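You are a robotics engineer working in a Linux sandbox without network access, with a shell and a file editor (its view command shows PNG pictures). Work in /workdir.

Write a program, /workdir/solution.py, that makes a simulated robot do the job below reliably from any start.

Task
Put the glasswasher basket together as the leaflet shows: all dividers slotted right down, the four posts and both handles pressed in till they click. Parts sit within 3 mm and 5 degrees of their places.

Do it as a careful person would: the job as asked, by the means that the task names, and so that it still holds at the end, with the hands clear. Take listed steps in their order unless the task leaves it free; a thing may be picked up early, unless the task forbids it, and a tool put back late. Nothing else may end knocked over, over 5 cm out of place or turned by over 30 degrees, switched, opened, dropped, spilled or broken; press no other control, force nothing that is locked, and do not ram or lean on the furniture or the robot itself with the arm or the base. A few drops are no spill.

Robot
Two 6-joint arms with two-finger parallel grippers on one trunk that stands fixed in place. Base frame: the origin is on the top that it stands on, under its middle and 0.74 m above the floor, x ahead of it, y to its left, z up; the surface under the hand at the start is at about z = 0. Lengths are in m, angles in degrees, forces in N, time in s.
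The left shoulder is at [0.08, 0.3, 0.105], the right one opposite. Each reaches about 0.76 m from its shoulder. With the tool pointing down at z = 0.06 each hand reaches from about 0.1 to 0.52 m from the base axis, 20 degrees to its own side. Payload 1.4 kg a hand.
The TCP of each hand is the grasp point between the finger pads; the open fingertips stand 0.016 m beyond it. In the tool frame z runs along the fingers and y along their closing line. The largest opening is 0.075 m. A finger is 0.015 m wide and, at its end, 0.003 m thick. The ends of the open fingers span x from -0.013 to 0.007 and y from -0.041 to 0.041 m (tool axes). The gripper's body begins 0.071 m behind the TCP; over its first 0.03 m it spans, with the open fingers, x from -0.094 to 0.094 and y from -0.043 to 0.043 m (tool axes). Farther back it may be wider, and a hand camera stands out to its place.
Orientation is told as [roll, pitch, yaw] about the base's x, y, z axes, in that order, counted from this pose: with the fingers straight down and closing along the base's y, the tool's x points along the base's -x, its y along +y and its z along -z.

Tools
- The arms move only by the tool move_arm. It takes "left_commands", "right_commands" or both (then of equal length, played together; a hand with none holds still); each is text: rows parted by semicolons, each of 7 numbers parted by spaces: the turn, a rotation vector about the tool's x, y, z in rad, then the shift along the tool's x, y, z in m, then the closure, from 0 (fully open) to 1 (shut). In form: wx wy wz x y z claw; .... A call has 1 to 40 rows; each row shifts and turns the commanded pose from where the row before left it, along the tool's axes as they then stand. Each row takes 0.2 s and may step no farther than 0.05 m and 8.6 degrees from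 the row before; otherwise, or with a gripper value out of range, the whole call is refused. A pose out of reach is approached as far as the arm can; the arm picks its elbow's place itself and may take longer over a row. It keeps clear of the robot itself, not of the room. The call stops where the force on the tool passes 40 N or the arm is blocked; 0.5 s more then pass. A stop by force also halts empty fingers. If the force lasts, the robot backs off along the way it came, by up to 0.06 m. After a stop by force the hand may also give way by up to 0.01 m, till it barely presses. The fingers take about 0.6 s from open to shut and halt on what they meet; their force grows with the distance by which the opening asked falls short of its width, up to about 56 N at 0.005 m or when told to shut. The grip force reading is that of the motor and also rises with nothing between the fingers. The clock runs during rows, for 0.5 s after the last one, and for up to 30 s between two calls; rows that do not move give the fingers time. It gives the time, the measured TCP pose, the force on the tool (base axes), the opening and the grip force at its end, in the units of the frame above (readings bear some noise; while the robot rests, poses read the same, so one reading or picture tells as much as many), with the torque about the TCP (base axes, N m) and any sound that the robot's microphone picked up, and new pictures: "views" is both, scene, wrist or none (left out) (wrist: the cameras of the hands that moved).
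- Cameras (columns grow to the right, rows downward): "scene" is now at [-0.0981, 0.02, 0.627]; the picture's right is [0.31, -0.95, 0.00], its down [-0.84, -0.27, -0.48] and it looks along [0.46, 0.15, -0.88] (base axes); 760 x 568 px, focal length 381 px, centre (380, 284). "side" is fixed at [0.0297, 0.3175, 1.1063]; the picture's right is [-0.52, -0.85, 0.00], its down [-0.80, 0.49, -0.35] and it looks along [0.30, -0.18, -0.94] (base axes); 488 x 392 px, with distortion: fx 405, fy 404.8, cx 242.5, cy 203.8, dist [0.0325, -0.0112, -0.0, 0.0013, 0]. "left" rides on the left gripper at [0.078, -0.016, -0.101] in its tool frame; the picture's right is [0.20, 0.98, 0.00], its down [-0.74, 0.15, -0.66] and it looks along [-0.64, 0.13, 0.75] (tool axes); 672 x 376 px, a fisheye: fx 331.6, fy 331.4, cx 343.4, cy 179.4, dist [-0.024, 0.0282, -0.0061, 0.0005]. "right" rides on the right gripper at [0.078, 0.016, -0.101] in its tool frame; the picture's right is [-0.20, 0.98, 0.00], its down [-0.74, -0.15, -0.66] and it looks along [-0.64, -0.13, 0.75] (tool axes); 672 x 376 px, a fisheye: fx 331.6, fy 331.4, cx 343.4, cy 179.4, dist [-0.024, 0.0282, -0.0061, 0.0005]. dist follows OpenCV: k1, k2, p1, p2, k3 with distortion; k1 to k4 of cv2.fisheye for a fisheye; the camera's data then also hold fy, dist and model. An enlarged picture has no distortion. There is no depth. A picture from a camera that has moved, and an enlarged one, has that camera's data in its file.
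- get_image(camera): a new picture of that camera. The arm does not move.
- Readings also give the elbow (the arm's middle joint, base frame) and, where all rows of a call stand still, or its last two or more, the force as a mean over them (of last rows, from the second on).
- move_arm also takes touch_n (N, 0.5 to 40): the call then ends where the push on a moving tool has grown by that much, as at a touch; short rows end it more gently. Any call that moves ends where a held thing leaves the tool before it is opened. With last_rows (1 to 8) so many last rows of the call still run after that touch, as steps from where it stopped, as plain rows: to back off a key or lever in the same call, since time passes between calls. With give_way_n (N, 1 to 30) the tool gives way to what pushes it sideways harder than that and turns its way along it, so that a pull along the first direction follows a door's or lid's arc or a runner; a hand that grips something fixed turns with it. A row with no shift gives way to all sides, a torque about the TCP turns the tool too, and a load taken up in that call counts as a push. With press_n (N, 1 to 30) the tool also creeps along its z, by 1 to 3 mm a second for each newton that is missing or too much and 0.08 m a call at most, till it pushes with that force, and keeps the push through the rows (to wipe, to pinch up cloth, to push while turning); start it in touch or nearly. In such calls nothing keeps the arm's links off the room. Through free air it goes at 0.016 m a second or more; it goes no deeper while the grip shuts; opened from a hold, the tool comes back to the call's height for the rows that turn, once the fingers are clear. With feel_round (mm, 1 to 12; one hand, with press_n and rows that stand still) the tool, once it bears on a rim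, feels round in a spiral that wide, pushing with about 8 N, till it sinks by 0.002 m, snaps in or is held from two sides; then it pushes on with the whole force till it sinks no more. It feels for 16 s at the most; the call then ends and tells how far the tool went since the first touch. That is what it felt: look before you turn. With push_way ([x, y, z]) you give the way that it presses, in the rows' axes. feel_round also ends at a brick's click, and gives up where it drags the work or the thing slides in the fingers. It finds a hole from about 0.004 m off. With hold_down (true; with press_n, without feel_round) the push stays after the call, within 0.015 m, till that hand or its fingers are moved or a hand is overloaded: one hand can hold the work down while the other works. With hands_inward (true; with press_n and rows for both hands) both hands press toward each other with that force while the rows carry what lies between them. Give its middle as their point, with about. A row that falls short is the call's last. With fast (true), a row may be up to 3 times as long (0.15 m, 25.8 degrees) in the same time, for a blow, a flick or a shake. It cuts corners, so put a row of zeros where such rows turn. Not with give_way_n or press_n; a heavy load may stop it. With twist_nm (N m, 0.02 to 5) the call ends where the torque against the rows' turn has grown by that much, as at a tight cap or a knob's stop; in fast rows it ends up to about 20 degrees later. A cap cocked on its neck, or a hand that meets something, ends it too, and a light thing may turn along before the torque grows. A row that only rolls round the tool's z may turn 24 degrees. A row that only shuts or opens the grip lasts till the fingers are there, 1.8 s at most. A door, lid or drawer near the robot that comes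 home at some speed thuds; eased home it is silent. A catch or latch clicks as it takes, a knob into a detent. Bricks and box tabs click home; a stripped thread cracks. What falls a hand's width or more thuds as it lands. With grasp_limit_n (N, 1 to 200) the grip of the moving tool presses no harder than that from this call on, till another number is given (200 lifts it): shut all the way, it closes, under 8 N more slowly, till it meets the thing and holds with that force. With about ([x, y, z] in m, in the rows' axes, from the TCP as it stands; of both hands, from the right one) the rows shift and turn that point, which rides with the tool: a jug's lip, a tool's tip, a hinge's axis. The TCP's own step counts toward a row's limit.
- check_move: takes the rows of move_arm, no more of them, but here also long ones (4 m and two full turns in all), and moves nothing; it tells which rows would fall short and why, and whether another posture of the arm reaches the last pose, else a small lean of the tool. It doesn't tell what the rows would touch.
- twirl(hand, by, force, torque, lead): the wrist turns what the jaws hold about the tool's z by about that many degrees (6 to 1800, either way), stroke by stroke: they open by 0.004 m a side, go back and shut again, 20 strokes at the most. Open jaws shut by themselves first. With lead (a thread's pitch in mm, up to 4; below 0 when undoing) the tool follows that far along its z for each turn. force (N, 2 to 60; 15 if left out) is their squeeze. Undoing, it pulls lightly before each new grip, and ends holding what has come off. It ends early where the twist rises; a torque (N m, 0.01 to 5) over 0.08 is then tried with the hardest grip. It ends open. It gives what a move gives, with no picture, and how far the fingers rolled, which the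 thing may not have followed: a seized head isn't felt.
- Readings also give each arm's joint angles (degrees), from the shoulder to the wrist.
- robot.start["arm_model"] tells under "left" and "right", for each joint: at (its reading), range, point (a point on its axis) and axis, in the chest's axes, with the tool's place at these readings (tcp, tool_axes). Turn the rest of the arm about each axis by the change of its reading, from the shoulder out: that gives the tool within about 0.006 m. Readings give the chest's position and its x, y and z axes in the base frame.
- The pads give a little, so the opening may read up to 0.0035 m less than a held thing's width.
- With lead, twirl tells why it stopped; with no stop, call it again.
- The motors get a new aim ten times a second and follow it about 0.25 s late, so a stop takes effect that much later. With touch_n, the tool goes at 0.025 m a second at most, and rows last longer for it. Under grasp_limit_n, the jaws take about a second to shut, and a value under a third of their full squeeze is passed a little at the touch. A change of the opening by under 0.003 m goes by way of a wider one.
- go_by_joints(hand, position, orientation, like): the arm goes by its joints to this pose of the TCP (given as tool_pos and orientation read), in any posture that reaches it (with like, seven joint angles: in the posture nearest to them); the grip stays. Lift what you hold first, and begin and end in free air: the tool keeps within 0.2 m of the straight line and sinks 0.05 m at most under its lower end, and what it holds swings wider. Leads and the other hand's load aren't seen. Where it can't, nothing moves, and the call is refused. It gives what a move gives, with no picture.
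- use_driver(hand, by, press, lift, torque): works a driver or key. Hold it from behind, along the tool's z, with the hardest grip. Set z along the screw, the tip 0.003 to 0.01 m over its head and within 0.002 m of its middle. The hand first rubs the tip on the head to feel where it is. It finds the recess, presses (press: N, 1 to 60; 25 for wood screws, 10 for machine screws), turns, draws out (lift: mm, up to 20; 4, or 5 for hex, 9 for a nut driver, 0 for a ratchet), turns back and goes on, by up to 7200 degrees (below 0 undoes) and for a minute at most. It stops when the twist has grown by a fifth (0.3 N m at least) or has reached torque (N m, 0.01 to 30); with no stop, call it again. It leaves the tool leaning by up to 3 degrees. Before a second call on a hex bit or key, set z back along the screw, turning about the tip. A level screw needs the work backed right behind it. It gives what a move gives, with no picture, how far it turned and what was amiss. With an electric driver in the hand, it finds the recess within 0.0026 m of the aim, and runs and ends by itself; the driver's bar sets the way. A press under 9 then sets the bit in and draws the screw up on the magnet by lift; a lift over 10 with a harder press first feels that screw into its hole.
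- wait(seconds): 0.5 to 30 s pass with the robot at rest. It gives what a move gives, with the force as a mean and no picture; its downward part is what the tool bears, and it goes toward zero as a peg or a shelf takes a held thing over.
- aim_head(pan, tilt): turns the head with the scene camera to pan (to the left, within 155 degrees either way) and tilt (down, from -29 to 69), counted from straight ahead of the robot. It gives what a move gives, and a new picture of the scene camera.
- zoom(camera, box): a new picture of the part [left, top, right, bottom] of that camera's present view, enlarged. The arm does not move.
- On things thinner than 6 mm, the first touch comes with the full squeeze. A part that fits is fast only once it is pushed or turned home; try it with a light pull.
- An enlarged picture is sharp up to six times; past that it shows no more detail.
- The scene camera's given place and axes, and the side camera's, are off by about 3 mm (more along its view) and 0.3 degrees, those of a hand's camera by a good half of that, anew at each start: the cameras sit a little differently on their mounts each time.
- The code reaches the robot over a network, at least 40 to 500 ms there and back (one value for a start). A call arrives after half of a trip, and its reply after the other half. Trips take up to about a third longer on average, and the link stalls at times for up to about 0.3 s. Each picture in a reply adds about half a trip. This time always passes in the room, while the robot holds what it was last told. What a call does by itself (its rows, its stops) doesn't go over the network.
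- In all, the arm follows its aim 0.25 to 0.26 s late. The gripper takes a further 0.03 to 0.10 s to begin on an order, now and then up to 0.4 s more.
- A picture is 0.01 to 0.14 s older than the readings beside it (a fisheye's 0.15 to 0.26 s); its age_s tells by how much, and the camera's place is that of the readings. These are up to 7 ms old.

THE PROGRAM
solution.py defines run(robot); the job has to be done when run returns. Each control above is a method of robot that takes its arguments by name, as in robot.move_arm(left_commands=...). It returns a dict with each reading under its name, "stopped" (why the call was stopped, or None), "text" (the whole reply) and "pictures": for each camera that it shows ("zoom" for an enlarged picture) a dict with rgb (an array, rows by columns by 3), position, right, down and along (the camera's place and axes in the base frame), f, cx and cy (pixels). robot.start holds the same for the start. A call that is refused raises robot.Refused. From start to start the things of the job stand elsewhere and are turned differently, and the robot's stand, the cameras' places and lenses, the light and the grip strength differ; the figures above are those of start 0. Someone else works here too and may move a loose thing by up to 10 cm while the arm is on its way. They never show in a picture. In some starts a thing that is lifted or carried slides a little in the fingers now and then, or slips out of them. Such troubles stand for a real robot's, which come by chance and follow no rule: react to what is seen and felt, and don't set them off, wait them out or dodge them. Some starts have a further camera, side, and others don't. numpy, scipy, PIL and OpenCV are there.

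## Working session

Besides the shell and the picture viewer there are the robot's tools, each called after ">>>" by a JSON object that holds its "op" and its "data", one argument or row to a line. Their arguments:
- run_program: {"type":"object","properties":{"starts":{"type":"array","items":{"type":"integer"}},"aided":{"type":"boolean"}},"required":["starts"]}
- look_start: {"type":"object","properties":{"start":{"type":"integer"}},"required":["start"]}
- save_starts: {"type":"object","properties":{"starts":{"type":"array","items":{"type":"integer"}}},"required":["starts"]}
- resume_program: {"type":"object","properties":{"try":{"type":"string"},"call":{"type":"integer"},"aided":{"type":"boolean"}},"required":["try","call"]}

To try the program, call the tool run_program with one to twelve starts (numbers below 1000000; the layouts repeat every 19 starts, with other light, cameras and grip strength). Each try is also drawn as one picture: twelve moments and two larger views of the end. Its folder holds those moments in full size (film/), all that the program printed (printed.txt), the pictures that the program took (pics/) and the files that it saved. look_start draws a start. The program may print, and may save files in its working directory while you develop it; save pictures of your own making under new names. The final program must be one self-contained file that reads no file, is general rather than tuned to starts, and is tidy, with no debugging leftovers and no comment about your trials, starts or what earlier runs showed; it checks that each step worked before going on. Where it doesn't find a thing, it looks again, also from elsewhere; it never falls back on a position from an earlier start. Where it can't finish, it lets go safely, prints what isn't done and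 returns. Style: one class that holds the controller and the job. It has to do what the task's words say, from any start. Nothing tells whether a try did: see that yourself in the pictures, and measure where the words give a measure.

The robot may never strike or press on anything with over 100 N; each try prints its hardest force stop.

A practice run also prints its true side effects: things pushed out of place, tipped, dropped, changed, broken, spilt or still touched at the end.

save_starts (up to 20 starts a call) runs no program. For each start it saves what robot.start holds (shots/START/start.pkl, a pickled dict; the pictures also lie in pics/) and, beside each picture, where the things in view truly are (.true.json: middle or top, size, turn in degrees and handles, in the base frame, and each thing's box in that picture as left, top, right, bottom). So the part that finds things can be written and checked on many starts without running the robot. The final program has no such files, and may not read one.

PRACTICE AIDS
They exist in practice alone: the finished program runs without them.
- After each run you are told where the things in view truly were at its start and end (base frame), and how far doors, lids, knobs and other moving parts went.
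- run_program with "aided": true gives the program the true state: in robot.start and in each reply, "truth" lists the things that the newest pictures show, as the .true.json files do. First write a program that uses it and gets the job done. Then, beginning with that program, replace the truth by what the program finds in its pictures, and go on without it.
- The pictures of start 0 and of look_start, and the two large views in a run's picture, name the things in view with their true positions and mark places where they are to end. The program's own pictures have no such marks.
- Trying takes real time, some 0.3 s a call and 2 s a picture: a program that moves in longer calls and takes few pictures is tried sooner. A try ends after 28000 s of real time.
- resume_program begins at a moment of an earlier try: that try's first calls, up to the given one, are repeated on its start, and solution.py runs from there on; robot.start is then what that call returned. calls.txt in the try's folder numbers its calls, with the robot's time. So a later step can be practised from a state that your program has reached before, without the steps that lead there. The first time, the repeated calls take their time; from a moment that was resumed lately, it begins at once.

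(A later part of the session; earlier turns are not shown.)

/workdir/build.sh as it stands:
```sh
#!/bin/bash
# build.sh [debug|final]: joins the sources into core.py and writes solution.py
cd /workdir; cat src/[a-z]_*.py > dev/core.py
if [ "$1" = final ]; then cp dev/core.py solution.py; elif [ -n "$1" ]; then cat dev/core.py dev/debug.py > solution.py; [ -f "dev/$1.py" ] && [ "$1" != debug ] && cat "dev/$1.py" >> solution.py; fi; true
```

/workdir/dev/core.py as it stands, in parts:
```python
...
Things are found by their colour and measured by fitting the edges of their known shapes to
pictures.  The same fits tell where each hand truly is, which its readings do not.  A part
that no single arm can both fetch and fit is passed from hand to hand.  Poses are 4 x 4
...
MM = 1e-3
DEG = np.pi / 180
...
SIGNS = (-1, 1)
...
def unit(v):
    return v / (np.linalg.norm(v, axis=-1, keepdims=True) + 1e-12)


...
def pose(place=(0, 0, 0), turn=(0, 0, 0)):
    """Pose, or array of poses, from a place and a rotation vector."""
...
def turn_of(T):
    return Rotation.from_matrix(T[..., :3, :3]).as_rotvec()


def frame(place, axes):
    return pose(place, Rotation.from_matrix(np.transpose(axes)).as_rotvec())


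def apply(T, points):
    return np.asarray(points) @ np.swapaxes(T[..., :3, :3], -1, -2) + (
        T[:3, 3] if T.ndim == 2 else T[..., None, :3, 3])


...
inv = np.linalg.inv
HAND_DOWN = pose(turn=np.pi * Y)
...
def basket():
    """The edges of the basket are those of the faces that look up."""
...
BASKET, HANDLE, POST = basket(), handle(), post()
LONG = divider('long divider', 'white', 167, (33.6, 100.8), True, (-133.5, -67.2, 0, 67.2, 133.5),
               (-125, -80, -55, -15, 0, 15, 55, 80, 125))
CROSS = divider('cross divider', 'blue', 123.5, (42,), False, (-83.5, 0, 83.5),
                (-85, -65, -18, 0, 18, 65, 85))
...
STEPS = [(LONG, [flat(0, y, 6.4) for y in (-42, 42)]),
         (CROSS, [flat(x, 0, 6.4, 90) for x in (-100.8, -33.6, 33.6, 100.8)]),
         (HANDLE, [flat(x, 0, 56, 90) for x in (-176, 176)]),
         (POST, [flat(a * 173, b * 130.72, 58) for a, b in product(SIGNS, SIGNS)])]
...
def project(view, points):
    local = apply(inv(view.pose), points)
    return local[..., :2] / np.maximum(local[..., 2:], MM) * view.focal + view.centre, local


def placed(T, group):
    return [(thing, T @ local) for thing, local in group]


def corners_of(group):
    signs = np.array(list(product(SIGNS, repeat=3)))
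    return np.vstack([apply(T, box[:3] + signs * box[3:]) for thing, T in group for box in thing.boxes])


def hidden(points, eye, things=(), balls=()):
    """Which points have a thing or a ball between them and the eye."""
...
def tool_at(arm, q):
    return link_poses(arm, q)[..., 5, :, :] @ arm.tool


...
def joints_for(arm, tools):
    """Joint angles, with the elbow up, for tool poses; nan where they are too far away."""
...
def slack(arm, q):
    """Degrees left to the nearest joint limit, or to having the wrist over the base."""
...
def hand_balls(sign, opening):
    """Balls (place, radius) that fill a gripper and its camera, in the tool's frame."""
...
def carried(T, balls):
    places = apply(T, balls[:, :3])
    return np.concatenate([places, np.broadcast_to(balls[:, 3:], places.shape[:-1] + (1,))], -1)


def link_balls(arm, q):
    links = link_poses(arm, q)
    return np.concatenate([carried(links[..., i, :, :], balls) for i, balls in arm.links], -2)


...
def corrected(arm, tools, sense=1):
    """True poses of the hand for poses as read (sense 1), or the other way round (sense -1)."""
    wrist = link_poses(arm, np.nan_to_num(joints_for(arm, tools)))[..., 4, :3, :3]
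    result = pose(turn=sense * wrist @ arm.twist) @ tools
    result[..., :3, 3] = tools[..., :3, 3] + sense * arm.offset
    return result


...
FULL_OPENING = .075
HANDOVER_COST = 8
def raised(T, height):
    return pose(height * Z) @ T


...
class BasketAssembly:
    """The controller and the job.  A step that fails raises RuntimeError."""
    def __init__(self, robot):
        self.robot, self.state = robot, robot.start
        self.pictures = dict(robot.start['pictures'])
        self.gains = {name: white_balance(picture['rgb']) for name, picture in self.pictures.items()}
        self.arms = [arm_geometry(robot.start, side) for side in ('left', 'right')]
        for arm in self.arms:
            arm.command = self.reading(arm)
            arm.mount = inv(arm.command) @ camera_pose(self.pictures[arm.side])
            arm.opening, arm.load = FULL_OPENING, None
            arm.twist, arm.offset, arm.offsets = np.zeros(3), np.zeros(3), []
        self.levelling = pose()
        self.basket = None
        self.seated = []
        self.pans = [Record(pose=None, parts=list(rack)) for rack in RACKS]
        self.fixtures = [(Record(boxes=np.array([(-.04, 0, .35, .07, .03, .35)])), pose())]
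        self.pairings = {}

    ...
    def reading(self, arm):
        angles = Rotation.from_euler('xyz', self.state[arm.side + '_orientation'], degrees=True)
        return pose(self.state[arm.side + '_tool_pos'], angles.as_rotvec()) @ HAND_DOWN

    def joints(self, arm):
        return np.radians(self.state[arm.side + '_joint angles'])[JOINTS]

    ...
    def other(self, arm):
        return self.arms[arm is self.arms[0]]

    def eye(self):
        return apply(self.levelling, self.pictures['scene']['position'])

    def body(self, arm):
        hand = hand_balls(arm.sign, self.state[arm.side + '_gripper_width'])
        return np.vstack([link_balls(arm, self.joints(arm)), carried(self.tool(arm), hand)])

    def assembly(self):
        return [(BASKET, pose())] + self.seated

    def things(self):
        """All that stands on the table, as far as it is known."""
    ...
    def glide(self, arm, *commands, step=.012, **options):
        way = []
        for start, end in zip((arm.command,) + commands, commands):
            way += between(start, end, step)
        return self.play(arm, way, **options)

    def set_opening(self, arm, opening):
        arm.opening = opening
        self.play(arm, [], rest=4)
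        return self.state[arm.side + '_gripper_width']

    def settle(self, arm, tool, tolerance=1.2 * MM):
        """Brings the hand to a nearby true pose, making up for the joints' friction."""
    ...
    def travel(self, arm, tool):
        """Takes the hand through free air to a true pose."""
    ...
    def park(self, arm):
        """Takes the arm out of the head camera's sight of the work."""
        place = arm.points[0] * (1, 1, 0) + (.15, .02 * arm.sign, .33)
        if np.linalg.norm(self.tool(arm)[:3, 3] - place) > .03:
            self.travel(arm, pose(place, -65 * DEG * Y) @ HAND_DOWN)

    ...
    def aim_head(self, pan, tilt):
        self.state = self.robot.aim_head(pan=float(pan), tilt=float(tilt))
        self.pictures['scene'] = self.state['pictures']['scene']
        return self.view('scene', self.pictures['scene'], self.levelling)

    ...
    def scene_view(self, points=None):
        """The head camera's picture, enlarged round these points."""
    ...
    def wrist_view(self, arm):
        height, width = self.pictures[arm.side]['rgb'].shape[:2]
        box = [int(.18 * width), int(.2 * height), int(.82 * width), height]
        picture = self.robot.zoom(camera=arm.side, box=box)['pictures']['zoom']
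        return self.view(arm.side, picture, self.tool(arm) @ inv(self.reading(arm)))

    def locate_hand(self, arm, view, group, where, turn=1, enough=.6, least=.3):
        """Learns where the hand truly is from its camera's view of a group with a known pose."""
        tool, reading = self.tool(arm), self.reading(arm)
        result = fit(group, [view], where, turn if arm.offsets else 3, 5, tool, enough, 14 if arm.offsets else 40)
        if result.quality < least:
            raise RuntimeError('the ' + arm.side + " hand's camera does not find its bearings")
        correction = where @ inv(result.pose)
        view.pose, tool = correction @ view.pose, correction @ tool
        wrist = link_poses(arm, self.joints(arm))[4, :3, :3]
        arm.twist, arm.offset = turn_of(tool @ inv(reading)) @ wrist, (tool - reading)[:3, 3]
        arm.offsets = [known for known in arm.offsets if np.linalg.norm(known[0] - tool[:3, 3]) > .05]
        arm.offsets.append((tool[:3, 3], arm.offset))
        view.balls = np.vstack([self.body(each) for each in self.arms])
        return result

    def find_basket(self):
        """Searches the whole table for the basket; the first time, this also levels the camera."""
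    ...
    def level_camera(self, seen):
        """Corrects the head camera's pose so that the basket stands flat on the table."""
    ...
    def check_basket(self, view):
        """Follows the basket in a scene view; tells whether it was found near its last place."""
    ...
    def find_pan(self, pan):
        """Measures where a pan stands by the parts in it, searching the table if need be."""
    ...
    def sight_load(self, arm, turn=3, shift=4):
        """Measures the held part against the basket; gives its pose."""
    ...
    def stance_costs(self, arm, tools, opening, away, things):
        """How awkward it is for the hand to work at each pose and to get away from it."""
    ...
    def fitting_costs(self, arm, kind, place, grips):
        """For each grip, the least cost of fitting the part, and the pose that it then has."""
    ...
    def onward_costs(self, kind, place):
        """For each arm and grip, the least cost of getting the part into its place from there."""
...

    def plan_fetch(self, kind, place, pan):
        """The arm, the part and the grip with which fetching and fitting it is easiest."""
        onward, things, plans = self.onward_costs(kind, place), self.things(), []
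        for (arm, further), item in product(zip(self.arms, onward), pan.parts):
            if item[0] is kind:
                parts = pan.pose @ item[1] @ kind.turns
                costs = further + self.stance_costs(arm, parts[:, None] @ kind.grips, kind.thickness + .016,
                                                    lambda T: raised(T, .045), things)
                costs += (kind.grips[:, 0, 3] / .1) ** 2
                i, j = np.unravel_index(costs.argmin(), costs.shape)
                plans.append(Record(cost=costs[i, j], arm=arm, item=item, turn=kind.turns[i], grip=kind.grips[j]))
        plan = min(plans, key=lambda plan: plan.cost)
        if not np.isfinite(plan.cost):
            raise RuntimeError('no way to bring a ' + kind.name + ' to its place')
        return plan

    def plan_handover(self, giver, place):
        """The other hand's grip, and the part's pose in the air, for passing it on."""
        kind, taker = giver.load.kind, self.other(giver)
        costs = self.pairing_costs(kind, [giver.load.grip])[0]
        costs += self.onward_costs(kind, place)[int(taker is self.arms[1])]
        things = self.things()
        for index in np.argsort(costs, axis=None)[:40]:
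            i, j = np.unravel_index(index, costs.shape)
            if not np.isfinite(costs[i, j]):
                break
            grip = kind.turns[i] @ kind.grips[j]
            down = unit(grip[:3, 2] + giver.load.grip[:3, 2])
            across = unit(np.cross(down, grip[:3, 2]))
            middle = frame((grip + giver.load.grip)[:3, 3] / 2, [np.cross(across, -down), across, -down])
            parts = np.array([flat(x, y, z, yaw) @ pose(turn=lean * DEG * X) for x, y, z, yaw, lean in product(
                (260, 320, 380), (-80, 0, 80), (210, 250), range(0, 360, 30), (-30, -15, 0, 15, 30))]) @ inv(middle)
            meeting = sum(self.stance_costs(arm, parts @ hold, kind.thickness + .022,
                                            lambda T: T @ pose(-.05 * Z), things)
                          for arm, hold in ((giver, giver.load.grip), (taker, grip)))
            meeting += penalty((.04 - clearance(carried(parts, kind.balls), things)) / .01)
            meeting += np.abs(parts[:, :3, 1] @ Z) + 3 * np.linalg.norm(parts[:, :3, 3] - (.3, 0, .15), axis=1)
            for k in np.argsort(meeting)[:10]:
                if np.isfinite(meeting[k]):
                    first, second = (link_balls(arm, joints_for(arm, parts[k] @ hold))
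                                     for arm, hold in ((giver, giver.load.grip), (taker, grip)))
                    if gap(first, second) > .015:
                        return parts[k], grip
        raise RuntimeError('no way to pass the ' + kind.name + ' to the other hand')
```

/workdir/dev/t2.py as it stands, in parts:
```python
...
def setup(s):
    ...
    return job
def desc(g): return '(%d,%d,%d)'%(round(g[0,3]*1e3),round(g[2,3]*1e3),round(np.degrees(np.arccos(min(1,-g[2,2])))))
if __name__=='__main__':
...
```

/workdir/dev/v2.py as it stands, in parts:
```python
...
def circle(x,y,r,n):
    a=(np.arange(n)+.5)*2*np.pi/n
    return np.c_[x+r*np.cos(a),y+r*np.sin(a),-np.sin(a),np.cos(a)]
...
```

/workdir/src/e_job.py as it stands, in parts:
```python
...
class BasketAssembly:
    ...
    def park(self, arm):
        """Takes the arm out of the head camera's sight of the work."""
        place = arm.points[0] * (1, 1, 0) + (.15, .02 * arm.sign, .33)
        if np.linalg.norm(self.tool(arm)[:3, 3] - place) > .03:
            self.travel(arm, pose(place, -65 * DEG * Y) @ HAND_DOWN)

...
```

View /workdir/tmp/a.png

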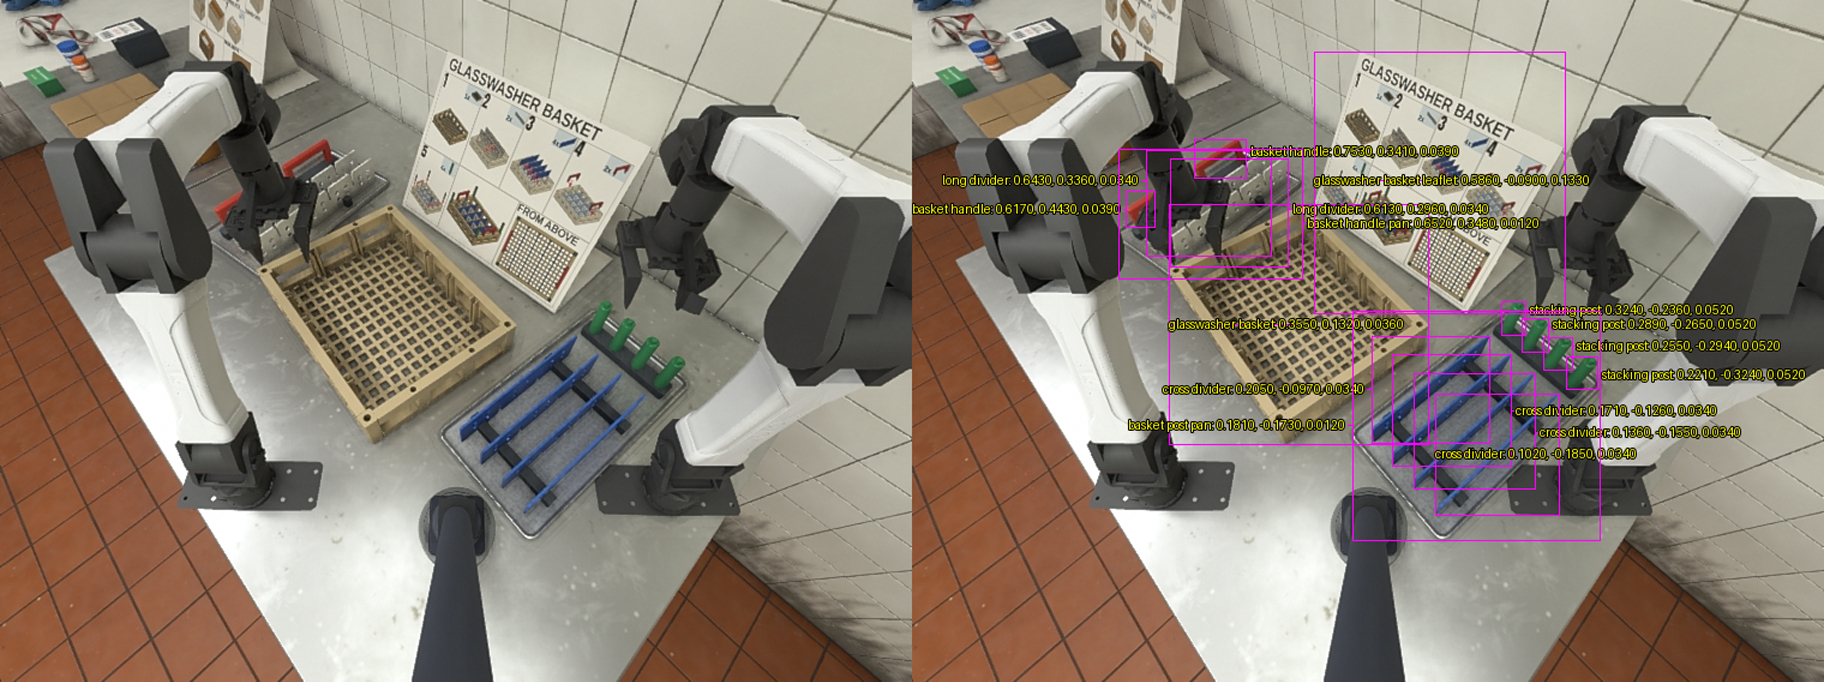

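```bash
cd /workdir/src
cat > f_steps.py <<'E'

    # ------------------------------------------------------------ steps

    def survey(self):
        """Finds the basket and the pans, and where the hands truly are."""
        unknown = (Record(boxes=np.array([(.4, 0, 0, .3, 1, .095)])), pose())
        self.fixtures.append(unknown)
        for arm in self.arms:
            self.park(arm)
        self.fixtures.pop()
        for pan in (0, 45, -45):
            self.aim_head(pan, 55)
            seen = self.find_basket()
            if seen is not None:
                self.aim_head(.7 * np.arctan2(seen[1, 3], seen[0, 3]) / DEG, 55)
                seen = self.find_basket()
            if seen is not None:
                break
        else:
            raise RuntimeError('the basket is not in sight')
        self.level_camera(seen)
        for pan in self.pans:
            self.find_pan(pan)
        self.fence_off_leaflet()
        for arm in self.arms:
            self.calibrate(arm)
            self.park(arm)

    def fence_off_leaflet(self):
        """The leaflet leans close behind the basket, between the pans."""
        middle = self.basket[:3, 3]
        side = unit(self.pans[0].pose[:3, 3] - self.pans[1].pose[:3, 3])
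        ahead = np.cross(side, Z) * np.sign(np.cross(side, Z) @ middle)
        depth = ((corners_of([(BASKET, self.basket)]) - middle) @ ahead).max() + .02
        foot = frame(middle + depth * ahead, [ahead, np.cross(Z, ahead), Z])
        self.fixtures.append((Record(boxes=np.array([(.05, 0, .14, .05, .21, .14)])),
                              foot @ pose(turn=18 * DEG * Y)))

    def calibrate(self, arm):
        middle = self.basket[:3, 3]
        toward = unit((middle - arm.points[0]) * (1, 1, 0))
        heading = pose(turn=np.arctan2(toward[1], toward[0]) * Z)
        choices = np.array(list(product((.08, .12, .16, .2), (10, 20, 30))))
        tools = np.array([pose(middle - short * toward + .16 * Z) @ heading @ pose(turn=-tilt * DEG * Y) @ HAND_DOWN
                          for short, tilt in choices])
        costs = self.stance_costs(arm, tools, FULL_OPENING, lambda T: raised(T, -.02), self.things())
        for index in np.argsort(costs + choices @ (10, .05))[:3]:
            self.travel(arm, tools[index])
            try:
                self.locate_hand(arm, self.wrist_view(arm), self.assembly(), self.basket, enough=.7, least=.5)
                return
            except RuntimeError as trouble:
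                print(trouble)
        raise RuntimeError('the ' + arm.side + ' hand cannot be located')

    def close_on(self, arm, kind, grip):
        width = self.set_opening(arm, 0)
        if not max(kind.thickness - .0045, .001) < width < kind.thickness + .003:
            raise RuntimeError('the fingers missed the ' + kind.name)
        arm.load = Record(kind=kind, grip=grip)

    def fetch(self, kind, place, pan):
        plan = self.plan_fetch(kind, place, pan)
        arm, tool = plan.arm, pan.pose @ plan.item[1] @ plan.turn @ plan.grip
        self.park(self.other(arm))
        arm.opening = max(kind.thickness + .016, .028)
        self.travel(arm, raised(tool, .045))
        for height in (.028, 0):
            view = self.wrist_view(arm)
            view.things = placed(self.basket, self.assembly())
            self.locate_hand(arm, view, pan.parts, pan.pose, turn=.7, enough=.5)
            self.settle(arm, raised(tool, height))
        self.close_on(arm, kind, plan.grip)
        pan.parts = [item for item in pan.parts if item is not plan.item]
        self.glide(arm, raised(arm.command, .048), step=.008)
        return arm

    def hand_over(self, giver, place):
        kind, taker = giver.load.kind, self.other(giver)
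        where, grip = self.plan_handover(giver, place)
        self.travel(giver, where @ giver.load.grip)
        where = self.sight_load(giver)
        taker.opening = kind.thickness + .024
        self.travel(taker, where @ grip @ pose(-.05 * Z))
        for short in (.028, 0):
            self.locate_hand(taker, self.wrist_view(taker), [(kind, pose())], where, turn=.5, enough=.5)
            self.settle(taker, where @ grip @ pose(-short * Z))
        self.close_on(taker, kind, grip)
        giver.load = None
        self.set_opening(giver, kind.thickness + .014)
        self.glide(giver, giver.command @ pose(-.05 * Z))
        self.park(giver)
        return taker

    def come_down(self, arm, command, sway):
        """Reaches a pose from above with every joint turning the same way each time."""
        above = raised(command, .018)
        aside = tool_at(arm, joints_for(arm, above) + sway)
        self.glide(arm, raised(arm.command, .015), *([aside] * 2 if np.isfinite(sway).all() else []),
                   above, above, raised(command, .004), command, step=.008, rest=3)

    def align(self, arm, local):
        """Brings the held part close over its place."""
        kind = arm.load.kind
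        ends = np.array(kind.pins or [side * kind.boxes[0, 3] * X for side in SIGNS])
        tolerance = .45 * MM if kind.pins else 1.2 * MM
        q = joints_for(arm, arm.command)
        rise = q - joints_for(arm, raised(arm.command, -.018))
        sway = np.sign(rise) * np.maximum(np.array([1.2, 2, 2, 2, 2, 2.5]) * DEG - np.abs(rise), 0)
        self.sight_load(arm)
        lag = pose()
        for attempt in range(7):
            hover = raised(self.basket @ local, kind.entry + (.003 if attempt else .006))
            self.come_down(arm, corrected(arm, hover @ arm.load.grip, -1) @ lag, sway)
            lag = inv(self.reading(arm)) @ arm.command
            seen = inv(self.basket @ local) @ self.sight_load(arm, 1, 2)
            miss = np.linalg.norm((apply(seen, ends) - ends)[:, :2], axis=1).max()
            lean = np.linalg.norm(seen[:2, 2]) / DEG
            self.note('align', attempt, apply(seen, ends) - ends - kind.entry * Z, lean)
            if miss < tolerance * (1 + attempt / 6) and lean < 1 + attempt / 6:
                return

    def note(self, *values):
        pass

    def height(self, arm, local):
        return (self.tool(arm) @ inv(arm.load.grip) - self.basket @ local)[2, 3]

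    def insert(self, arm, local):
        kind = arm.load.kind
        for attempt in range(3):
            self.align(arm, local)
            self.glide(arm, raised(arm.command, kind.entry - .01 - self.height(arm, local)), step=.003)
            self.note('entered', self.height(arm, local))
            if self.height(arm, local) < kind.entry - .005:
                break
            self.glide(arm, raised(arm.command, .025))
        else:
            raise RuntimeError('the ' + kind.name + ' does not enter')
        if not kind.pins:
            self.glide(arm, raised(arm.command, -self.height(arm, local) + .01), step=.005, touch_n=15)
        for _ in range(12 if kind.pins else 4):
            stop = self.glide(arm, raised(arm.command, -.005), step=.003)
            self.note('press', self.height(arm, local), self.lag(arm))
            if stop or 'click' in self.state['text']:
                break

    def release(self, arm):
        kind = arm.load.kind
        self.glide(arm, self.reading(arm))
        arm.load = None
        self.set_opening(arm, kind.thickness + .012)
        self.glide(arm, raised(arm.command, .04))

    def inspect(self, kind, place):
        goal = self.basket @ place
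        view = self.scene_view(corners_of([(BASKET, self.basket), (kind, goal)]))
        self.check_basket(view)
        view.things = placed(self.basket, self.assembly())
        goal = self.basket @ place
        result = fit([(kind, pose())], [view], goal, (1, 2, .3), (.7, .3, 6), enough=.6)
        self.note('inspect', kind.name, result.state[:3] / DEG, result.state[3:] / MM, result.quality)

    def install(self, kind, place):
        pan = next(pan for pan in self.pans if any(each is kind for each, _ in pan.parts))
        self.find_pan(pan)
        arm = self.fetch(kind, place, pan)
        for _ in range(3):
            costs, goals = self.fitting_costs(arm, kind, place, arm.load.grip[None])
            if costs[0] < HANDOVER_COST + self.onward_costs(kind, place)[int(arm is self.arms[0])].min() + 3:
                break
            arm = self.hand_over(arm, place)
        local = inv(self.basket) @ goals[0]
        self.travel(arm, raised(goals[0], kind.entry + .02) @ arm.load.grip)
        self.insert(arm, local)
        self.release(arm)
        self.seated.append((kind, place))
        self.park(arm)
        self.seated.pop()
        self.inspect(kind, place)
        self.seated.append((kind, place))

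    def run(self):
        self.survey()
        for kind, places in STEPS:
            pan = next(pan for pan in self.pans if any(each is kind for each, _ in pan.parts))
            for place in sorted(places, key=lambda T: -np.linalg.norm((self.basket @ T - pan.pose)[:3, 3])):
                self.install(kind, place)


def run(robot):
    BasketAssembly(robot).run()
E
cat > ../dev/debug.py <<'E'


# ================================================================ debug
import time, pickle, traceback, os, sys
np.set_printoptions(precision=2, suppress=True, linewidth=220)
LOG = open('log.txt', 'w', buffering=1)
def say(*a): print(*a, file=LOG)
def overlay(view, m, T):
    im = cv2.resize(np.uint8(np.clip(view.image[:, :, ::-1], 0, 255)), None, fx=1.5, fy=1.5, interpolation=cv2.INTER_CUBIC)
    for u, f, e in zip(project(view, apply(T, m.points))[0], m.found, m.error):
        if np.abs(u).max() < 5000:
            cv2.circle(im, tuple(int(a) for a in ((u + .5) * 1.5 - .5) * 16), 18, (0, 255, 0) if f and abs(e) < 1 else (0, 255, 255) if f else (255, 0, 255), -1, cv2.LINE_AA, 4)
    return im
_fit, COUNT = fit, [0]
os.makedirs('fits', exist_ok=True)
def fit(group, views, guess, turn, shift, axes=None, enough=.6, tries=8):
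    t = time.process_time(); r = _fit(group, views, guess, turn, shift, axes, enough, tries); COUNT[0] += 1
    say('   fit %d %s q=%.2f seen %s qs %s turn %s shift %s cpu %.2f' % (COUNT[0], group[0][0].name, r.quality, r.seen, r.qualities, r.state[:3] / DEG, r.state[3:] / MM, time.process_time() - t))
    for i, (v, m) in enumerate(zip(views, r.matches)): cv2.imwrite('fits/%03d_%d.jpg' % (COUNT[0], i), overlay(v, m, r.pose), [1, 80])
    names = lambda g: [(getattr(k, 'name', None), T) for k, T in g]
    pickle.dump(dict(group=names(group), guess=guess, turn=turn, shift=shift, axes=axes, enough=enough, tries=tries, result=r.pose, quality=r.quality,
        views=[dict(call=v.call, gain=v.gain, pose=v.pose, focal=v.focal, centre=v.centre, things=names(v.things), balls=v.balls) for v in views]), open('fits/%03d.pkl' % COUNT[0], 'wb'))
    return r
class Spy:
    def __init__(s, robot): s.robot = robot; s.start = robot.start; s.Refused = robot.Refused; s.n = 0; s.pics = 0
    def __getattr__(s, name):
        def call(**k):
            r = getattr(s.robot, name)(**k); s.n += 1; s.last = r; return r
        return call
def desc(g): return '(%d,%d,%d)' % (round(g[0, 3] * 1e3), round(g[2, 3] * 1e3), round(np.degrees(np.arccos(min(1, -g[2, 2])))))
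class Debug(BasketAssembly):
    def __init__(s, robot): super().__init__(Spy(robot)); s.moves = []
    def note(s, *v): say(' *', *[np.round(a * 1e3, 1).tolist() if isinstance(a, np.ndarray) and v[0] == 'align' else round(float(a), 4) if isinstance(a, float) else a for a in v])
    def view(s, camera, picture, correction):
        v = super().view(camera, picture, correction); v.call = s.robot.n; v.gain = s.gains[camera]; return v
    def play(s, arm, commands, rest=2, **o):
        commands = list(commands); want = commands[-1] if commands else arm.command
        stop = super().play(arm, commands, rest, **o); st = s.state; M = s.reading(arm); h = arm.side
        extra = [l for l in st['text'].split('\n') if not l.startswith(('left', 'right', 'chest', 'head', 'time_s'))]
        say('  #%d %s t=%.0f n=%d p %s lag %s %s F %s w %.4f q %s' % (s.robot.n, h[0], st['time_s'], len(commands), M[:3, 3] * 1e3, (want - M)[:3, 3] * 1e3, turn_of(want @ inv(M)) / DEG, st[h + '_force'], st[h + '_gripper_width'], np.round(s.joints(arm) / DEG)), o or '', extra or '')
        s.moves.append((s.robot.n, h, want, {k: v for k, v in st.items() if k != 'pictures'}))
        return stop
def traced(name):
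    def f(s, *a, **k):
        say(name, '#%d' % s.robot.n, *[getattr(x, 'name', getattr(x, 'side', '')) or (x[:3, 3] * 1e3 if isinstance(x, np.ndarray) and x.shape == (4, 4) else '') for x in a]); t = time.process_time()
        if name in ('install', 'align', 'insert', 'hand_over'): s.snapshot()
        r = getattr(BasketAssembly, name)(s, *a, **k)
        if name == 'plan_fetch': say('  plan', r.arm.side, desc(r.grip), 'cost %.1f' % r.cost, r.item[1][:3, 3] * 1e3, 'cpu %.1f' % (time.process_time() - t))
        if name == 'plan_handover': say('  plan', r[0][:3, 3], desc(r[1]), 'cpu %.1f' % (time.process_time() - t))
        if name == 'locate_hand': say('  hand', a[0].twist / DEG, a[0].offset * 1e3)
        if name == 'route': say('  route cpu %.1f' % (time.process_time() - t))
        return r
    return f
for _n in 'survey install fetch plan_fetch plan_handover hand_over align insert release inspect park locate_hand route calibrate recover'.split():
    if hasattr(BasketAssembly, _n): setattr(Debug, _n, traced(_n))
KINDS = {k.name: k for k in (BASKET, LONG, CROSS, HANDLE, POST)}
class _P(pickle.Pickler):
    def persistent_id(s, o): return o.name if any(o is k for k in KINDS.values()) else None
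class _U(pickle.Unpickler):
    def persistent_load(s, n): return KINDS[n]
def snapshot(s):
    d = {k: v for k, v in s.__dict__.items() if k not in ('robot', 'moves', 'state', 'pictures', 'pairings')}
    d['pictures'] = {c: {**p, 'rgb': p['rgb'].shape} for c, p in s.pictures.items()}
    _P(open('fits/state%04d.pkl' % s.robot.n, 'wb')).dump(d)
def restore(robot, run, call):
    s = Debug.__new__(Debug); s.__dict__.update(_U(open('/workdir/runs/%s/fits/state%04d.pkl' % (run, call), 'rb')).load())
    for p in s.pictures.values(): p['rgb'] = np.zeros(p['rgb'], np.uint8)
    s.robot = Spy(robot); s.robot.n = call; s.moves = []; s.pairings = {}; s.state = s.robot.wait(seconds=.5); return s
Debug.snapshot = snapshot
def guarded(job, f):
    t = time.time()
    try: f()
    except Exception as e: say(traceback.format_exc()); print('ERR', repr(e)[:200])
    say('cpu %.0f real %.0f' % (time.process_time(), time.time() - t)); print('seated', len(job.seated)); pickle.dump(job.moves, open('moves.pkl', 'wb'))
def run(robot):
    job = Debug(robot); guarded(job, job.run)
E
cd ..; ./build.sh debug; cd dev; cat > t4.py <<'E'
from t2 import *
# park pose: which hides least
jobs=[setup(s) for s in range(19)]
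for dx,dy,z,tilt in [(.15,.02,.33,65),(.15,.08,.33,65),(.12,0,.3,50),(.18,0,.36,75),(.2,0,.3,60),(.15,-.05,.38,75),(.1,.12,.3,50),(.2,.05,.38,80)]:
    out=[]
    for job in jobs:
        B=[]
        for arm in job.arms:
            T=pose(arm.points[0]*(1,1,0)+(dx,dy*arm.sign,z),-tilt*DEG*Y)@HAND_DOWN; q=joints_for(arm,T)
            B+=[link_balls(arm,q),carried(T,hand_balls(arm.sign,.03))]
        B=np.vstack(B); f=lambda g:hidden(np.vstack([apply(T,k.spots) for k,T in g]),job.eye(),balls=B).mean()
        out.append([f(placed(p.pose,p.parts)) for p in job.pans]+[f([(BASKET,job.basket)])])
    print(dx,dy,z,tilt,np.round(q/DEG),slack(arm,q),np.mean(out,0),np.max(out,0))
E
python t4.py
```

```text
0.15 0.02 0.33 65 [-48. -49.  99.  76.  48. -25.] -6.955576669155961 [0.036 0.005 0.001] [0.312 0.038 0.018]
0.15 0.08 0.33 65 [-77. -33.  91.  97.  28. -62.] -9.149554590657942 [0.214 0.107 0.02 ] [0.438 0.25  0.161]
0.12 0 0.3 50 [  0. -49.  97.  82.  90.   0.] -8.728962517690004 [0.069 0.012 0.004] [0.5   0.058 0.054]
0.18 0 0.36 75 [  0. -53. 104.  54.  90.   0.] -5.7739330156412585 [0.041 0.013 0.004] [0.25  0.077 0.054]
0.2 0 0.3 60 [  0. -46. 107.  59.  90.   0.] 8.396437007539529 [0.074 0.016 0.004] [0.375 0.135 0.054]
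0.15 -0.05 0.38 75 [ 89. -28.  79. 126. 165.  87.] -38.23799015942897 [0.184 0.027 0.001] [0.875 0.327 0.018]
0.1 0.12 0.3 50 [-90. -21.  84. 116.  40. -89.] -27.895942796669107 [0.164 0.055 0.009] [0.469 0.212 0.089]
0.2 0.05 0.38 80 [-49. -47. 103.  49.  42. -11.] 4.949828120079916 [0.033 0.005 0.001] [0.281 0.038 0.018]
```

```bash
cd /workdir/dev; sed -i 's/^for dx,dy,z,tilt in .*/for dx,dy,z,tilt in [(.25,0,.36,85),(.24,0,.4,90),(.23,0,.35,70),(.24,-.02,.38,80),(.24,.02,.38,80),(.23,0,.33,65)]:/' t4.py; python t4.py
```

```text
0.25 0 0.36 85 [  0. -51. 117.  29.  90.  -0.] 11.44816280603485 [0.049 0.012 0.004] [0.219 0.058 0.054]
0.24 0 0.4 90 [  0. -51. 112.  29.  90.  -0.] 7.106964772054224 [0.033 0.011 0.004] [0.156 0.058 0.054]
0.23 0 0.35 70 [  0. -43. 103.  51.  90.   0.] 11.634018881405071 [0.036 0.011 0.004] [0.188 0.058 0.054]
0.24 -0.02 0.38 80 [ 13. -45. 105.  41. 103.   2.] 10.86566872319083 [0.039 0.015 0.004] [0.156 0.077 0.054]
0.24 0.02 0.38 80 [-13. -45. 105.  41.  77.  -2.] 10.863190797433035 [0.018 0.008 0.004] [0.094 0.038 0.054]
0.23 0 0.33 65 [  0. -42. 103.  53.  90.   0.] 14.364402440744293 [0.038 0.013 0.004] [0.156 0.077 0.054]
```

```bash
cd /workdir; sed -i 's/(.15, .02 \* arm.sign, .33)/(.24, .02 * arm.sign, .38)/; s/pose(place, -65 \* DEG \* Y)/pose(place, -80 * DEG * Y)/' src/e_job.py; ./build.sh debug
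```

```text
(no output)
```

>>> {"op": "run_program", "data": {
  "starts": [17,1,3]
}}

```text
start 17: the program ran to its end; ended at 176 s after 87 calls; force stops 0; side effects: none; picture: runs/010_start17/film.png
truly, at the start (base frame, m): glasswasher basket middle [0.287, 0.052, 0.036], turned -92.0 degrees; long divider middle [0.396, 0.392, 0.034], turned 2.0 degrees; long divider middle [0.398, 0.342, 0.034], turned 2.0 degrees; cross divider middle [0.327, -0.208, 0.034], turned -90.0 degrees; cross divider middle [0.327, -0.253, 0.034], turned -90.0 degrees; cross divider middle [0.327, -0.298, 0.034], turned -90.0 degrees; cross divider middle [0.327, -0.343, 0.034], turned -90.0 degrees; stacking post middle [0.51, -0.208, 0.052], turned -90.0 degrees; stacking post middle [0.51, -0.253, 0.052], turned -90.0 degrees; stacking post middle [0.51, -0.298, 0.052], turned -90.0 degrees; stacking post middle [0.51, -0.343, 0.052], turned -90.0 degrees; basket handle middle [0.309, 0.459, 0.039], turned -88.0 degrees; basket handle middle [0.479, 0.465, 0.039], turned -88.0 degrees; basket post pan middle [0.37, -0.275, 0.012], turned -90.0 degrees; basket handle pan middle [0.395, 0.407, 0.012], turned -88.0 degrees; glasswasher basket leaflet middle [0.624, 0.061, 0.133], turned -88.0 degrees
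truly, at the end (base frame, m): glasswasher basket middle [0.287, 0.052, 0.036], turned -92.0 degrees; long divider middle [0.329, 0.052, 0.036], turned -92.0 degrees; long divider middle [0.245, 0.054, 0.036], turned -92.0 degrees; cross divider middle [0.327, -0.208, 0.034], turned -90.0 degrees; cross divider middle [0.327, -0.253, 0.034], turned -90.0 degrees; cross divider middle [0.327, -0.298, 0.034], turned -90.0 degrees; cross divider middle [0.327, -0.343, 0.034], turned -90.0 degrees; stacking post middle [0.51, -0.208, 0.052], turned -90.0 degrees; stacking post middle [0.51, -0.253, 0.052], turned -90.0 degrees; stacking post middle [0.51, -0.298, 0.052], turned -90.0 degrees; stacking post middle [0.51, -0.343, 0.052], turned -90.0 degrees; basket handle middle [0.309, 0.463, 0.039], turned -88.0 degrees; basket handle middle [0.478, 0.469, 0.039], turned -88.0 degrees; basket post pan middle [0.37, -0.275, 0.012], turned -90.0 degrees; basket handle pan middle [0.396, 0.411, 0.012], turned -88.0 degrees
ERR RuntimeError("out of the left arm's reach")
seated 2

start 1: the program ran to its end; ended at 488 s after 266 calls; force stops 0; side effects: gr handle0 is still touched; picture: runs/010_start1/film.png
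truly, at the start (base frame, m): glasswasher basket middle [0.294, -0.005, 0.036], turned -94.0 degrees; long divider middle [0.348, 0.349, 0.034], turned 3.0 degrees; long divider middle [0.35, 0.299, 0.034], turned 3.0 degrees; cross divider middle [0.289, -0.278, 0.034], turned -93.0 degrees; cross divider middle [0.287, -0.323, 0.034], turned -93.0 degrees; cross divider middle [0.284, -0.368, 0.034], turned -93.0 degrees; cross divider middle [0.282, -0.413, 0.034], turned -93.0 degrees; stacking post middle [0.472, -0.288, 0.052], turned -93.0 degrees; stacking post middle [0.469, -0.333, 0.052], turned -93.0 degrees; stacking post middle [0.467, -0.378, 0.052], turned -93.0 degrees; stacking post middle [0.465, -0.423, 0.052], turned -93.0 degrees; basket handle middle [0.259, 0.414, 0.039], turned -87.0 degrees; basket handle middle [0.429, 0.423, 0.039], turned -87.0 degrees; basket handle pan middle [0.347, 0.364, 0.012], turned -87.0 degrees; basket post pan middle [0.328, -0.348, 0.012], turned -93.0 degrees; glasswasher basket leaflet middle [0.568, -0.001, 0.133], turned -90.0 degrees
truly, at the end (base frame, m): glasswasher basket middle [0.294, -0.005, 0.036], turned -94.0 degrees; long divider middle [0.252, -0.001, 0.036], turned -94.0 degrees; long divider middle [0.336, -0.007, 0.036], turned -94.0 degrees; cross divider middle [0.292, -0.038, 0.036], turned -94.0 degrees; cross divider middle [0.282, -0.105, 0.077], turned -94.0 degrees; cross divider middle [0.292, 0.029, 0.08], turned -94.0 degrees; cross divider middle [0.301, 0.097, 0.036], turned -94.0 degrees; stacking post middle [0.472, -0.289, 0.052], turned -93.0 degrees; stacking post middle [0.469, -0.334, 0.052], turned -93.0 degrees; stacking post middle [0.467, -0.379, 0.052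], turned -93.0 degrees; stacking post middle [0.465, -0.424, 0.052], turned -93.0 degrees; basket handle middle [0.279, -0.177, 0.115], turned -95.0 degrees; basket handle middle [0.428, 0.423, 0.039], turned -87.0 degrees; basket post pan middle [0.328, -0.349, 0.012], turned -93.0 degrees; glasswasher basket leaflet middle [0.568, -0.001, 0.133], turned -90.0 degrees
ERR RuntimeError('the basket is not where it was')
seated 6

start 3: the program ran to its end; ended at 527 s after 289 calls; force stops 0; side effects: gr handle0 is still touched; picture: runs/010_start3/film.png
truly, at the start (base frame, m): glasswasher basket middle [0.283, -0.006, 0.036], turned 171.0 degrees; long divider middle [0.355, 0.334, 0.034], turned -3.0 degrees; long divider middle [0.352, 0.284, 0.034], turned -3.0 degrees; cross divider middle [0.362, -0.273, 0.034], turned -95.0 degrees; cross divider middle [0.358, -0.318, 0.034], turned -95.0 degrees; cross divider middle [0.354, -0.363, 0.034], turned -95.0 degrees; cross divider middle [0.351, -0.408, 0.034], turned -95.0 degrees; stacking post middle [0.544, -0.288, 0.052], turned -95.0 degrees; stacking post middle [0.54, -0.333, 0.052], turned -95.0 degrees; stacking post middle [0.537, -0.378, 0.052], turned -95.0 degrees; stacking post middle [0.533, -0.422, 0.052], turned -95.0 degrees; basket handle middle [0.273, 0.408, 0.039], turned -93.0 degrees; basket handle middle [0.443, 0.4, 0.039], turned -93.0 degrees; basket handle pan middle [0.355, 0.349, 0.012], turned -93.0 degrees; basket post pan middle [0.399, -0.344, 0.012], turned -95.0 degrees; glasswasher basket leaflet middle [0.616, 0.002, 0.133], turned -92.0 degrees
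truly, at the end (base frame, m): glasswasher basket middle [0.283, -0.006, 0.036], turned 171.0 degrees; long divider middle [0.29, 0.035, 0.036], turned -9.0 degrees; long divider middle [0.277, -0.048, 0.036], turned -9.0 degrees; cross divider middle [0.383, -0.023, 0.036], turned -9.0 degrees; cross divider middle [0.317, -0.012, 0.036], turned -9.0 degrees; cross divider middle [0.183, 0.009, 0.036], turned -9.0 degrees; cross divider middle [0.25, -0.001, 0.036], turned -9.0 degrees; stacking post middle [0.544, -0.288, 0.052], turned -94.0 degrees; stacking post middle [0.54, -0.333, 0.052], turned -94.0 degrees; stacking post middle [0.537, -0.378, 0.052], turned -94.0 degrees; stacking post middle [0.533, -0.423, 0.052], turned -94.0 degrees; basket handle middle [0.109, 0.02, 0.116], turned 171.0 degrees; basket handle middle [0.443, 0.399, 0.039], turned -93.0 degrees; basket post pan middle [0.399, -0.344, 0.012], turned -94.0 degrees
ERR RuntimeError('the handle does not enter')
seated 6
```

```bash
cd /workdir; cut -c1-210 runs/010_start3/log.txt | head -90
```

```text
survey #0
park #0 left
route #0 left  
  route cpu 0.0
  #1 l t=6 n=24 p [299.6 320.4 377.4] lag [ 0.3 -0.5  2.6] [ 0.26 -0.8  -0.12] F [0.1, -0.8, 0.7] w 0.0751 q [-14. -45. 105.  41.  77.  -2.]  
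park #1 right
route #1 right  
  route cpu 0.0
  #2 r t=11 n=20 p [ 301.3 -322.7  374.2] lag [-1.4  2.6  5.8] [-0.09 -1.7   0.31] F [1.1, -2.5, -0.7] w 0.0751 q [-14. -44. 105.  42.  76.  -3.]  
   fit 1 basket q=0.85 seen [492] qs [0.85] turn [-0.19  0.02  0.25] shift [-2.75 -3.3   3.65] cpu 0.04
   fit 2 basket q=0.87 seen [492] qs [0.87] turn [ 0.19 -0.02  0.25] shift [2.74 3.35 3.58] cpu 0.04
   fit 3 long divider q=0.16 seen [243 329 137 134] qs [0.01 0.04 0.45 0.41] turn [-0.03 -0.35 -2.34] shift [-5.49 -2.27 -2.15] cpu 0.31
   fit 4 long divider q=0.69 seen [218 255 134 137] qs [0.88 0.81 0.4  0.43] turn [ 0.43 -0.23 -2.78] shift [ 4.58  5.81 -4.7 ] cpu 0.04
   fit 5 cross divider q=0.83 seen [194 161 151 150 117 116 117 116] qs [0.84 0.89 0.89 0.89 0.81 0.78 0.77 0.73] turn [-0.45 -0.17  1.55] shift [ 4.58 -4.59 -4.11] cpu 0.05
calibrate #13 left
route #13 left  
  route cpu 0.0
  #14 l t=25 n=22 p [237.   59.8 162.3] lag [ 0.21 -1.19 -2.3 ] [ 0.64 -0.02  0.08] F [-1.2, 3.1, -1.0] w 0.0751 q [53.  6. 89. 75. 90. -0.]  
locate_hand #15 left   [284.58  -5.85   0.  ]
   fit 6 basket q=0.78 seen [263] qs [0.78] turn [-0.04  2.61 -0.67] shift [4.07 9.66 0.87] cpu 0.85
  hand [-0.09 -2.62 -0.64] [-5.66 -8.67  1.82]
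park #15 left
route #15 left  
  route cpu 0.0
  #16 l t=32 n=22 p [305.8 330.1 376.3] lag [-0.24 -1.53  1.88] [ 0.42 -0.64 -0.54] F [0.7, -0.8, 1.7] w 0.0751 q [-18. -42. 102.  44.  73.  -3.]  
calibrate #16 right
route #16 right  
  route cpu 0.0
  #17 r t=38 n=22 p [235.1 -70.1 159.3] lag [0.93 0.66 0.7 ] [-0.79  0.11  0.16] F [-0.3, -2.8, -2.6] w 0.0751 q [52.  4. 92. 74. 90.  0.]  
locate_hand #18 right   [284.58  -5.85   0.  ]
   fit 7 basket q=0.79 seen [231] qs [0.79] turn [0.31 0.15 2.55] shift [ 2.29  0.97 -3.9 ] cpu 0.03
  hand [ 0.1  -0.33  2.55] [ 2.5   1.9  -3.41]
park #18 right
route #18 right  
  route cpu 0.0
  #19 r t=44 n=22 p [ 297.9 -321.3  381.2] lag [-0.5  -0.7   2.21] [-0.22 -0.91 -0.02] F [0.7, 2.1, 1.5] w 0.0751 q [-15. -45. 104.  42.  75.  -0.]  
install #19 long divider [ 0.  42.   6.4]
   fit 8 long divider q=0.68 seen [218 252 134 137] qs [0.88 0.78 0.42 0.44] turn [ 0.45 -0.22  0.  ] shift [ 0.07  0.08 -4.86] cpu 0.03
fetch #20 long divider [ 0.  42.   6.4] 
plan_fetch #20 long divider [ 0.  42.   6.4] 
  plan left (15,53,20) cost 4.2 [  0. -65.   4.] cpu 0.3
park #20 right
route #20 left  
  route cpu 0.0
  #21 l t=48 n=14 p [379.5 295.3 105.2] lag [-2.35 -1.39 -5.02] [0.27 1.6  0.29] F [-0.8, 1.0, 1.6] w 0.0278 q [  1.   2. 106.  52.  89.  -2.]  
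locate_hand #22 left   [359.66 350.89  -0.  ]
   fit 9 long divider q=0.65 seen [160  88   5 136] qs [0.93 0.57 0.8  0.37] turn [-1.06  1.3   0.09] shift [  6.27 -12.46   4.71] cpu 0.12
  hand [-1.21 -3.87 -0.54] [-0.99  3.66  8.35]
  #23 l t=51 n=3 p [368.7 281.5  75.7] lag [ 0.7  -1.22 -3.92] [0.65 0.26 0.29] F [-0.7, 0.4, 2.6] w 0.0278 q [  4.   5. 110.  50.  91.   2.]  
  #24 l t=52 n=1 p [372.2 281.6  75.2] lag [ 0.98 -1.24 -2.49] [ 0.39 -0.16  0.11] F [1.2, 0.8, 0.5] w 0.0278 q [  4.   5. 110.  49.  92.   2.]  
  #25 l t=54 n=1 p [372.6 281.4  74.5] lag [ 0.85 -1.07 -0.33] [ 0.22 -0.39 -0.04] F [2.1, 0.5, 1.0] w 0.0278 q [  4.   5. 110.  49.  92.   2.]  
  #26 l t=55 n=1 p [372.6 281.4  74.5] lag [ 0.71 -0.9   1.82] [ 0.06 -0.61 -0.2 ] F [0.9, -0.4, 0.2] w 0.0278 q [  4.   5. 110.  49.  92.   2.]  
locate_hand #27 left   [359.66 350.89  -0.  ]
   fit 10 long divider q=0.50 seen [113  86   0 128] qs [0.76 0.38 0.   0.36] turn [-0.48 -0.24  0.26] shift [0.28 1.51 0.01] cpu 0.02
  hand [-1.69 -3.63 -0.28] [-0.8   2.14  8.46]
  #28 l t=58 n=3 p [373.3 282.2  54.5] lag [-0.02  0.02 -4.14] [ 0.29  0.12 -0.29] F [0.1, -0.6, 1.4] w 0.0278 q [  4.   5. 115.  43.  92.   2.]  
  #29 l t=59 n=1 p [372.2 282.9  48.1] lag [ 0.05  0.26 -3.7 ] [ 0.4   0.16 -0.21] F [-0.6, -0.4, 0.8] w 0.0278 q [  4.   6. 116.  42.  92.   1.]  
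  #30 l t=61 n=0 p [372.6 282.8  47.3] lag [-0.35  0.36 -2.9 ] [ 0.31  0.26 -0.14] F [0.8, -0.3, 0.2] w 0.0028 q [  4.   6. 116.  42.  92.   2.]  
  #31 l t=63 n=7 p [370.1 282.9  83.6] lag [2.15 0.26 8.8 ] [ 0.15 -1.03 -0.17] F [-0.5, 0.3, -3.3] w 0.0028 q [  4.   5. 109.  52.  92.   2.]  
route #31 left  
  route cpu 0.1
  #32 l t=69 n=20 p [298.4 -37.9 148.4] lag [ 0.28 -3.07 -4.82] [ 0.33 -0.1   0.18] F [0.7, 1.1, 0.4] w 0.0028 q [ 57.  31.  59.  80. 106.  48.]  
insert #32 left [ 0.  42.   6.4]
align #32 left [ 0.  42.   6.4]
   fit 11 basket q=0.91 seen [339] qs [0.91] turn [-0.02  0.   -0.  ] shift [0.04 0.02 0.01] cpu 0.03
locate_hand #34 left   [284.54  -5.86   0.01]
   fit 12 basket q=0.83 seen [208] qs [0.83] turn [2.01 0.19 0.35] shift [-3.24  0.4  -0.32] cpu 0.02
  hand [-0.17 -2.29  0.04] [-8.62 -8.63  0.39]
   fit 13 long divider q=0.82 seen [273] qs [0.82] turn [ 0.3  -1.04 -0.1 ] shift [-0.26 -1.23 -2.73] cpu 0.02
  #35 l t=73 n=11 p [301.  -39.6 120.4] lag [ 1.41 -0.3   7.95] [-1.44 -0.7  -0.25] F [2.3, -5.0, 0.5] w 0.0028 q [ 56.  32.  64.  76. 104.  46.]  
   fit 14 basket q=0.91 seen [366] qs [0.91] turn [-0.02 -0.01  0.  ] shift [0.01 0.02 0.03] cpu 0.03
locate_hand #37 left   [284.52  -5.88   0.03]
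   fit 15 basket q=0.82 seen [184] qs [0.82] turn [-0.01  0.05 -0.33] shift [-1.45  1.33 -0.11] cpu 0.03
  hand [-0.15 -2.33 -0.28] [-10.15  -9.72  -0.2 ]
   fit 16 long divider q=0.81 seen [270] qs [0.81] turn [-0.09 -0.   -0.04] shift [0.34 0.45 0.1 ] cpu 0.02
 * align 0 [[-3.8, 0.5, -0.0], [-3.8, 0.6, -5.0]] 1.7223
  #38 l t=78 n=9 p [303.7 -39.  126.4] lag [ 1.78 -0.4   7.73] [-1.42 -0.96 -0.09] F [2.9, -4.8, 0.9] w 0.0028 q [ 56.  30.  65.  74. 104.  46.]  
   fit 17 basket q=0.93 seen [371] qs [0.93] turn [-0.03 -0.01  0.  ] shift [ 0.04 -0.03  0.02] cpu 0.03
locate_hand #40 left   [284.48  -5.84   0.02]
   fit 18 basket q=0.80 seen [183] qs [0.8] turn [-0.02  0.06 -0.03] shift [ 0.18 -0.18  0.15] cpu 0.03
  hand [-0.12 -2.39 -0.31] [-10.    -9.56   0.01]
   fit 19 long divider q=0.88 seen [245] qs [0.88] turn [-0.92  0.33  0.42] shift [ 0.03 -0.23 -0.5 ] cpu 0.02
 * align 1 [[-1.0, 2.0, 5.4], [-1.0, 0.4, 2.7]] 1.0851
  #41 l t=82 n=9 p [304.7 -38.9 125.7] lag [ 1.22 -0.61  7.52] [-1.3  -0.89 -0.06] F [2.4, -4.0, 1.3] w 0.0028 q [ 55.  29.  67.  72. 104.  46.]  
   fit 20 basket q=0.91 seen [370] qs [0.91] turn [-0.01 -0.01 -0.  ] shift [-0.02  0.04  0.03] cpu 0.03
locate_hand #43 left   [284.5   -5.88   0.03]
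   fit 21 basket q=0.80 seen [184] qs [0.8] turn [ 0.02 -0.01 -0.06] shift [ 0.33 -0.24  0.34] cpu 0.02
  hand [-0.11 -2.38 -0.37] [-9.77 -9.35  0.43]
   fit 22 long divider q=0.75 seen [192] qs [0.75] turn [ 0.06  0.3  -0.07] shift [ 0.23 -0.08 -0.12] cpu 0.02
 * align 2 [[0.2, 0.6, 4.2], [0.2, 0.5, 3.2]] 0.2109
```

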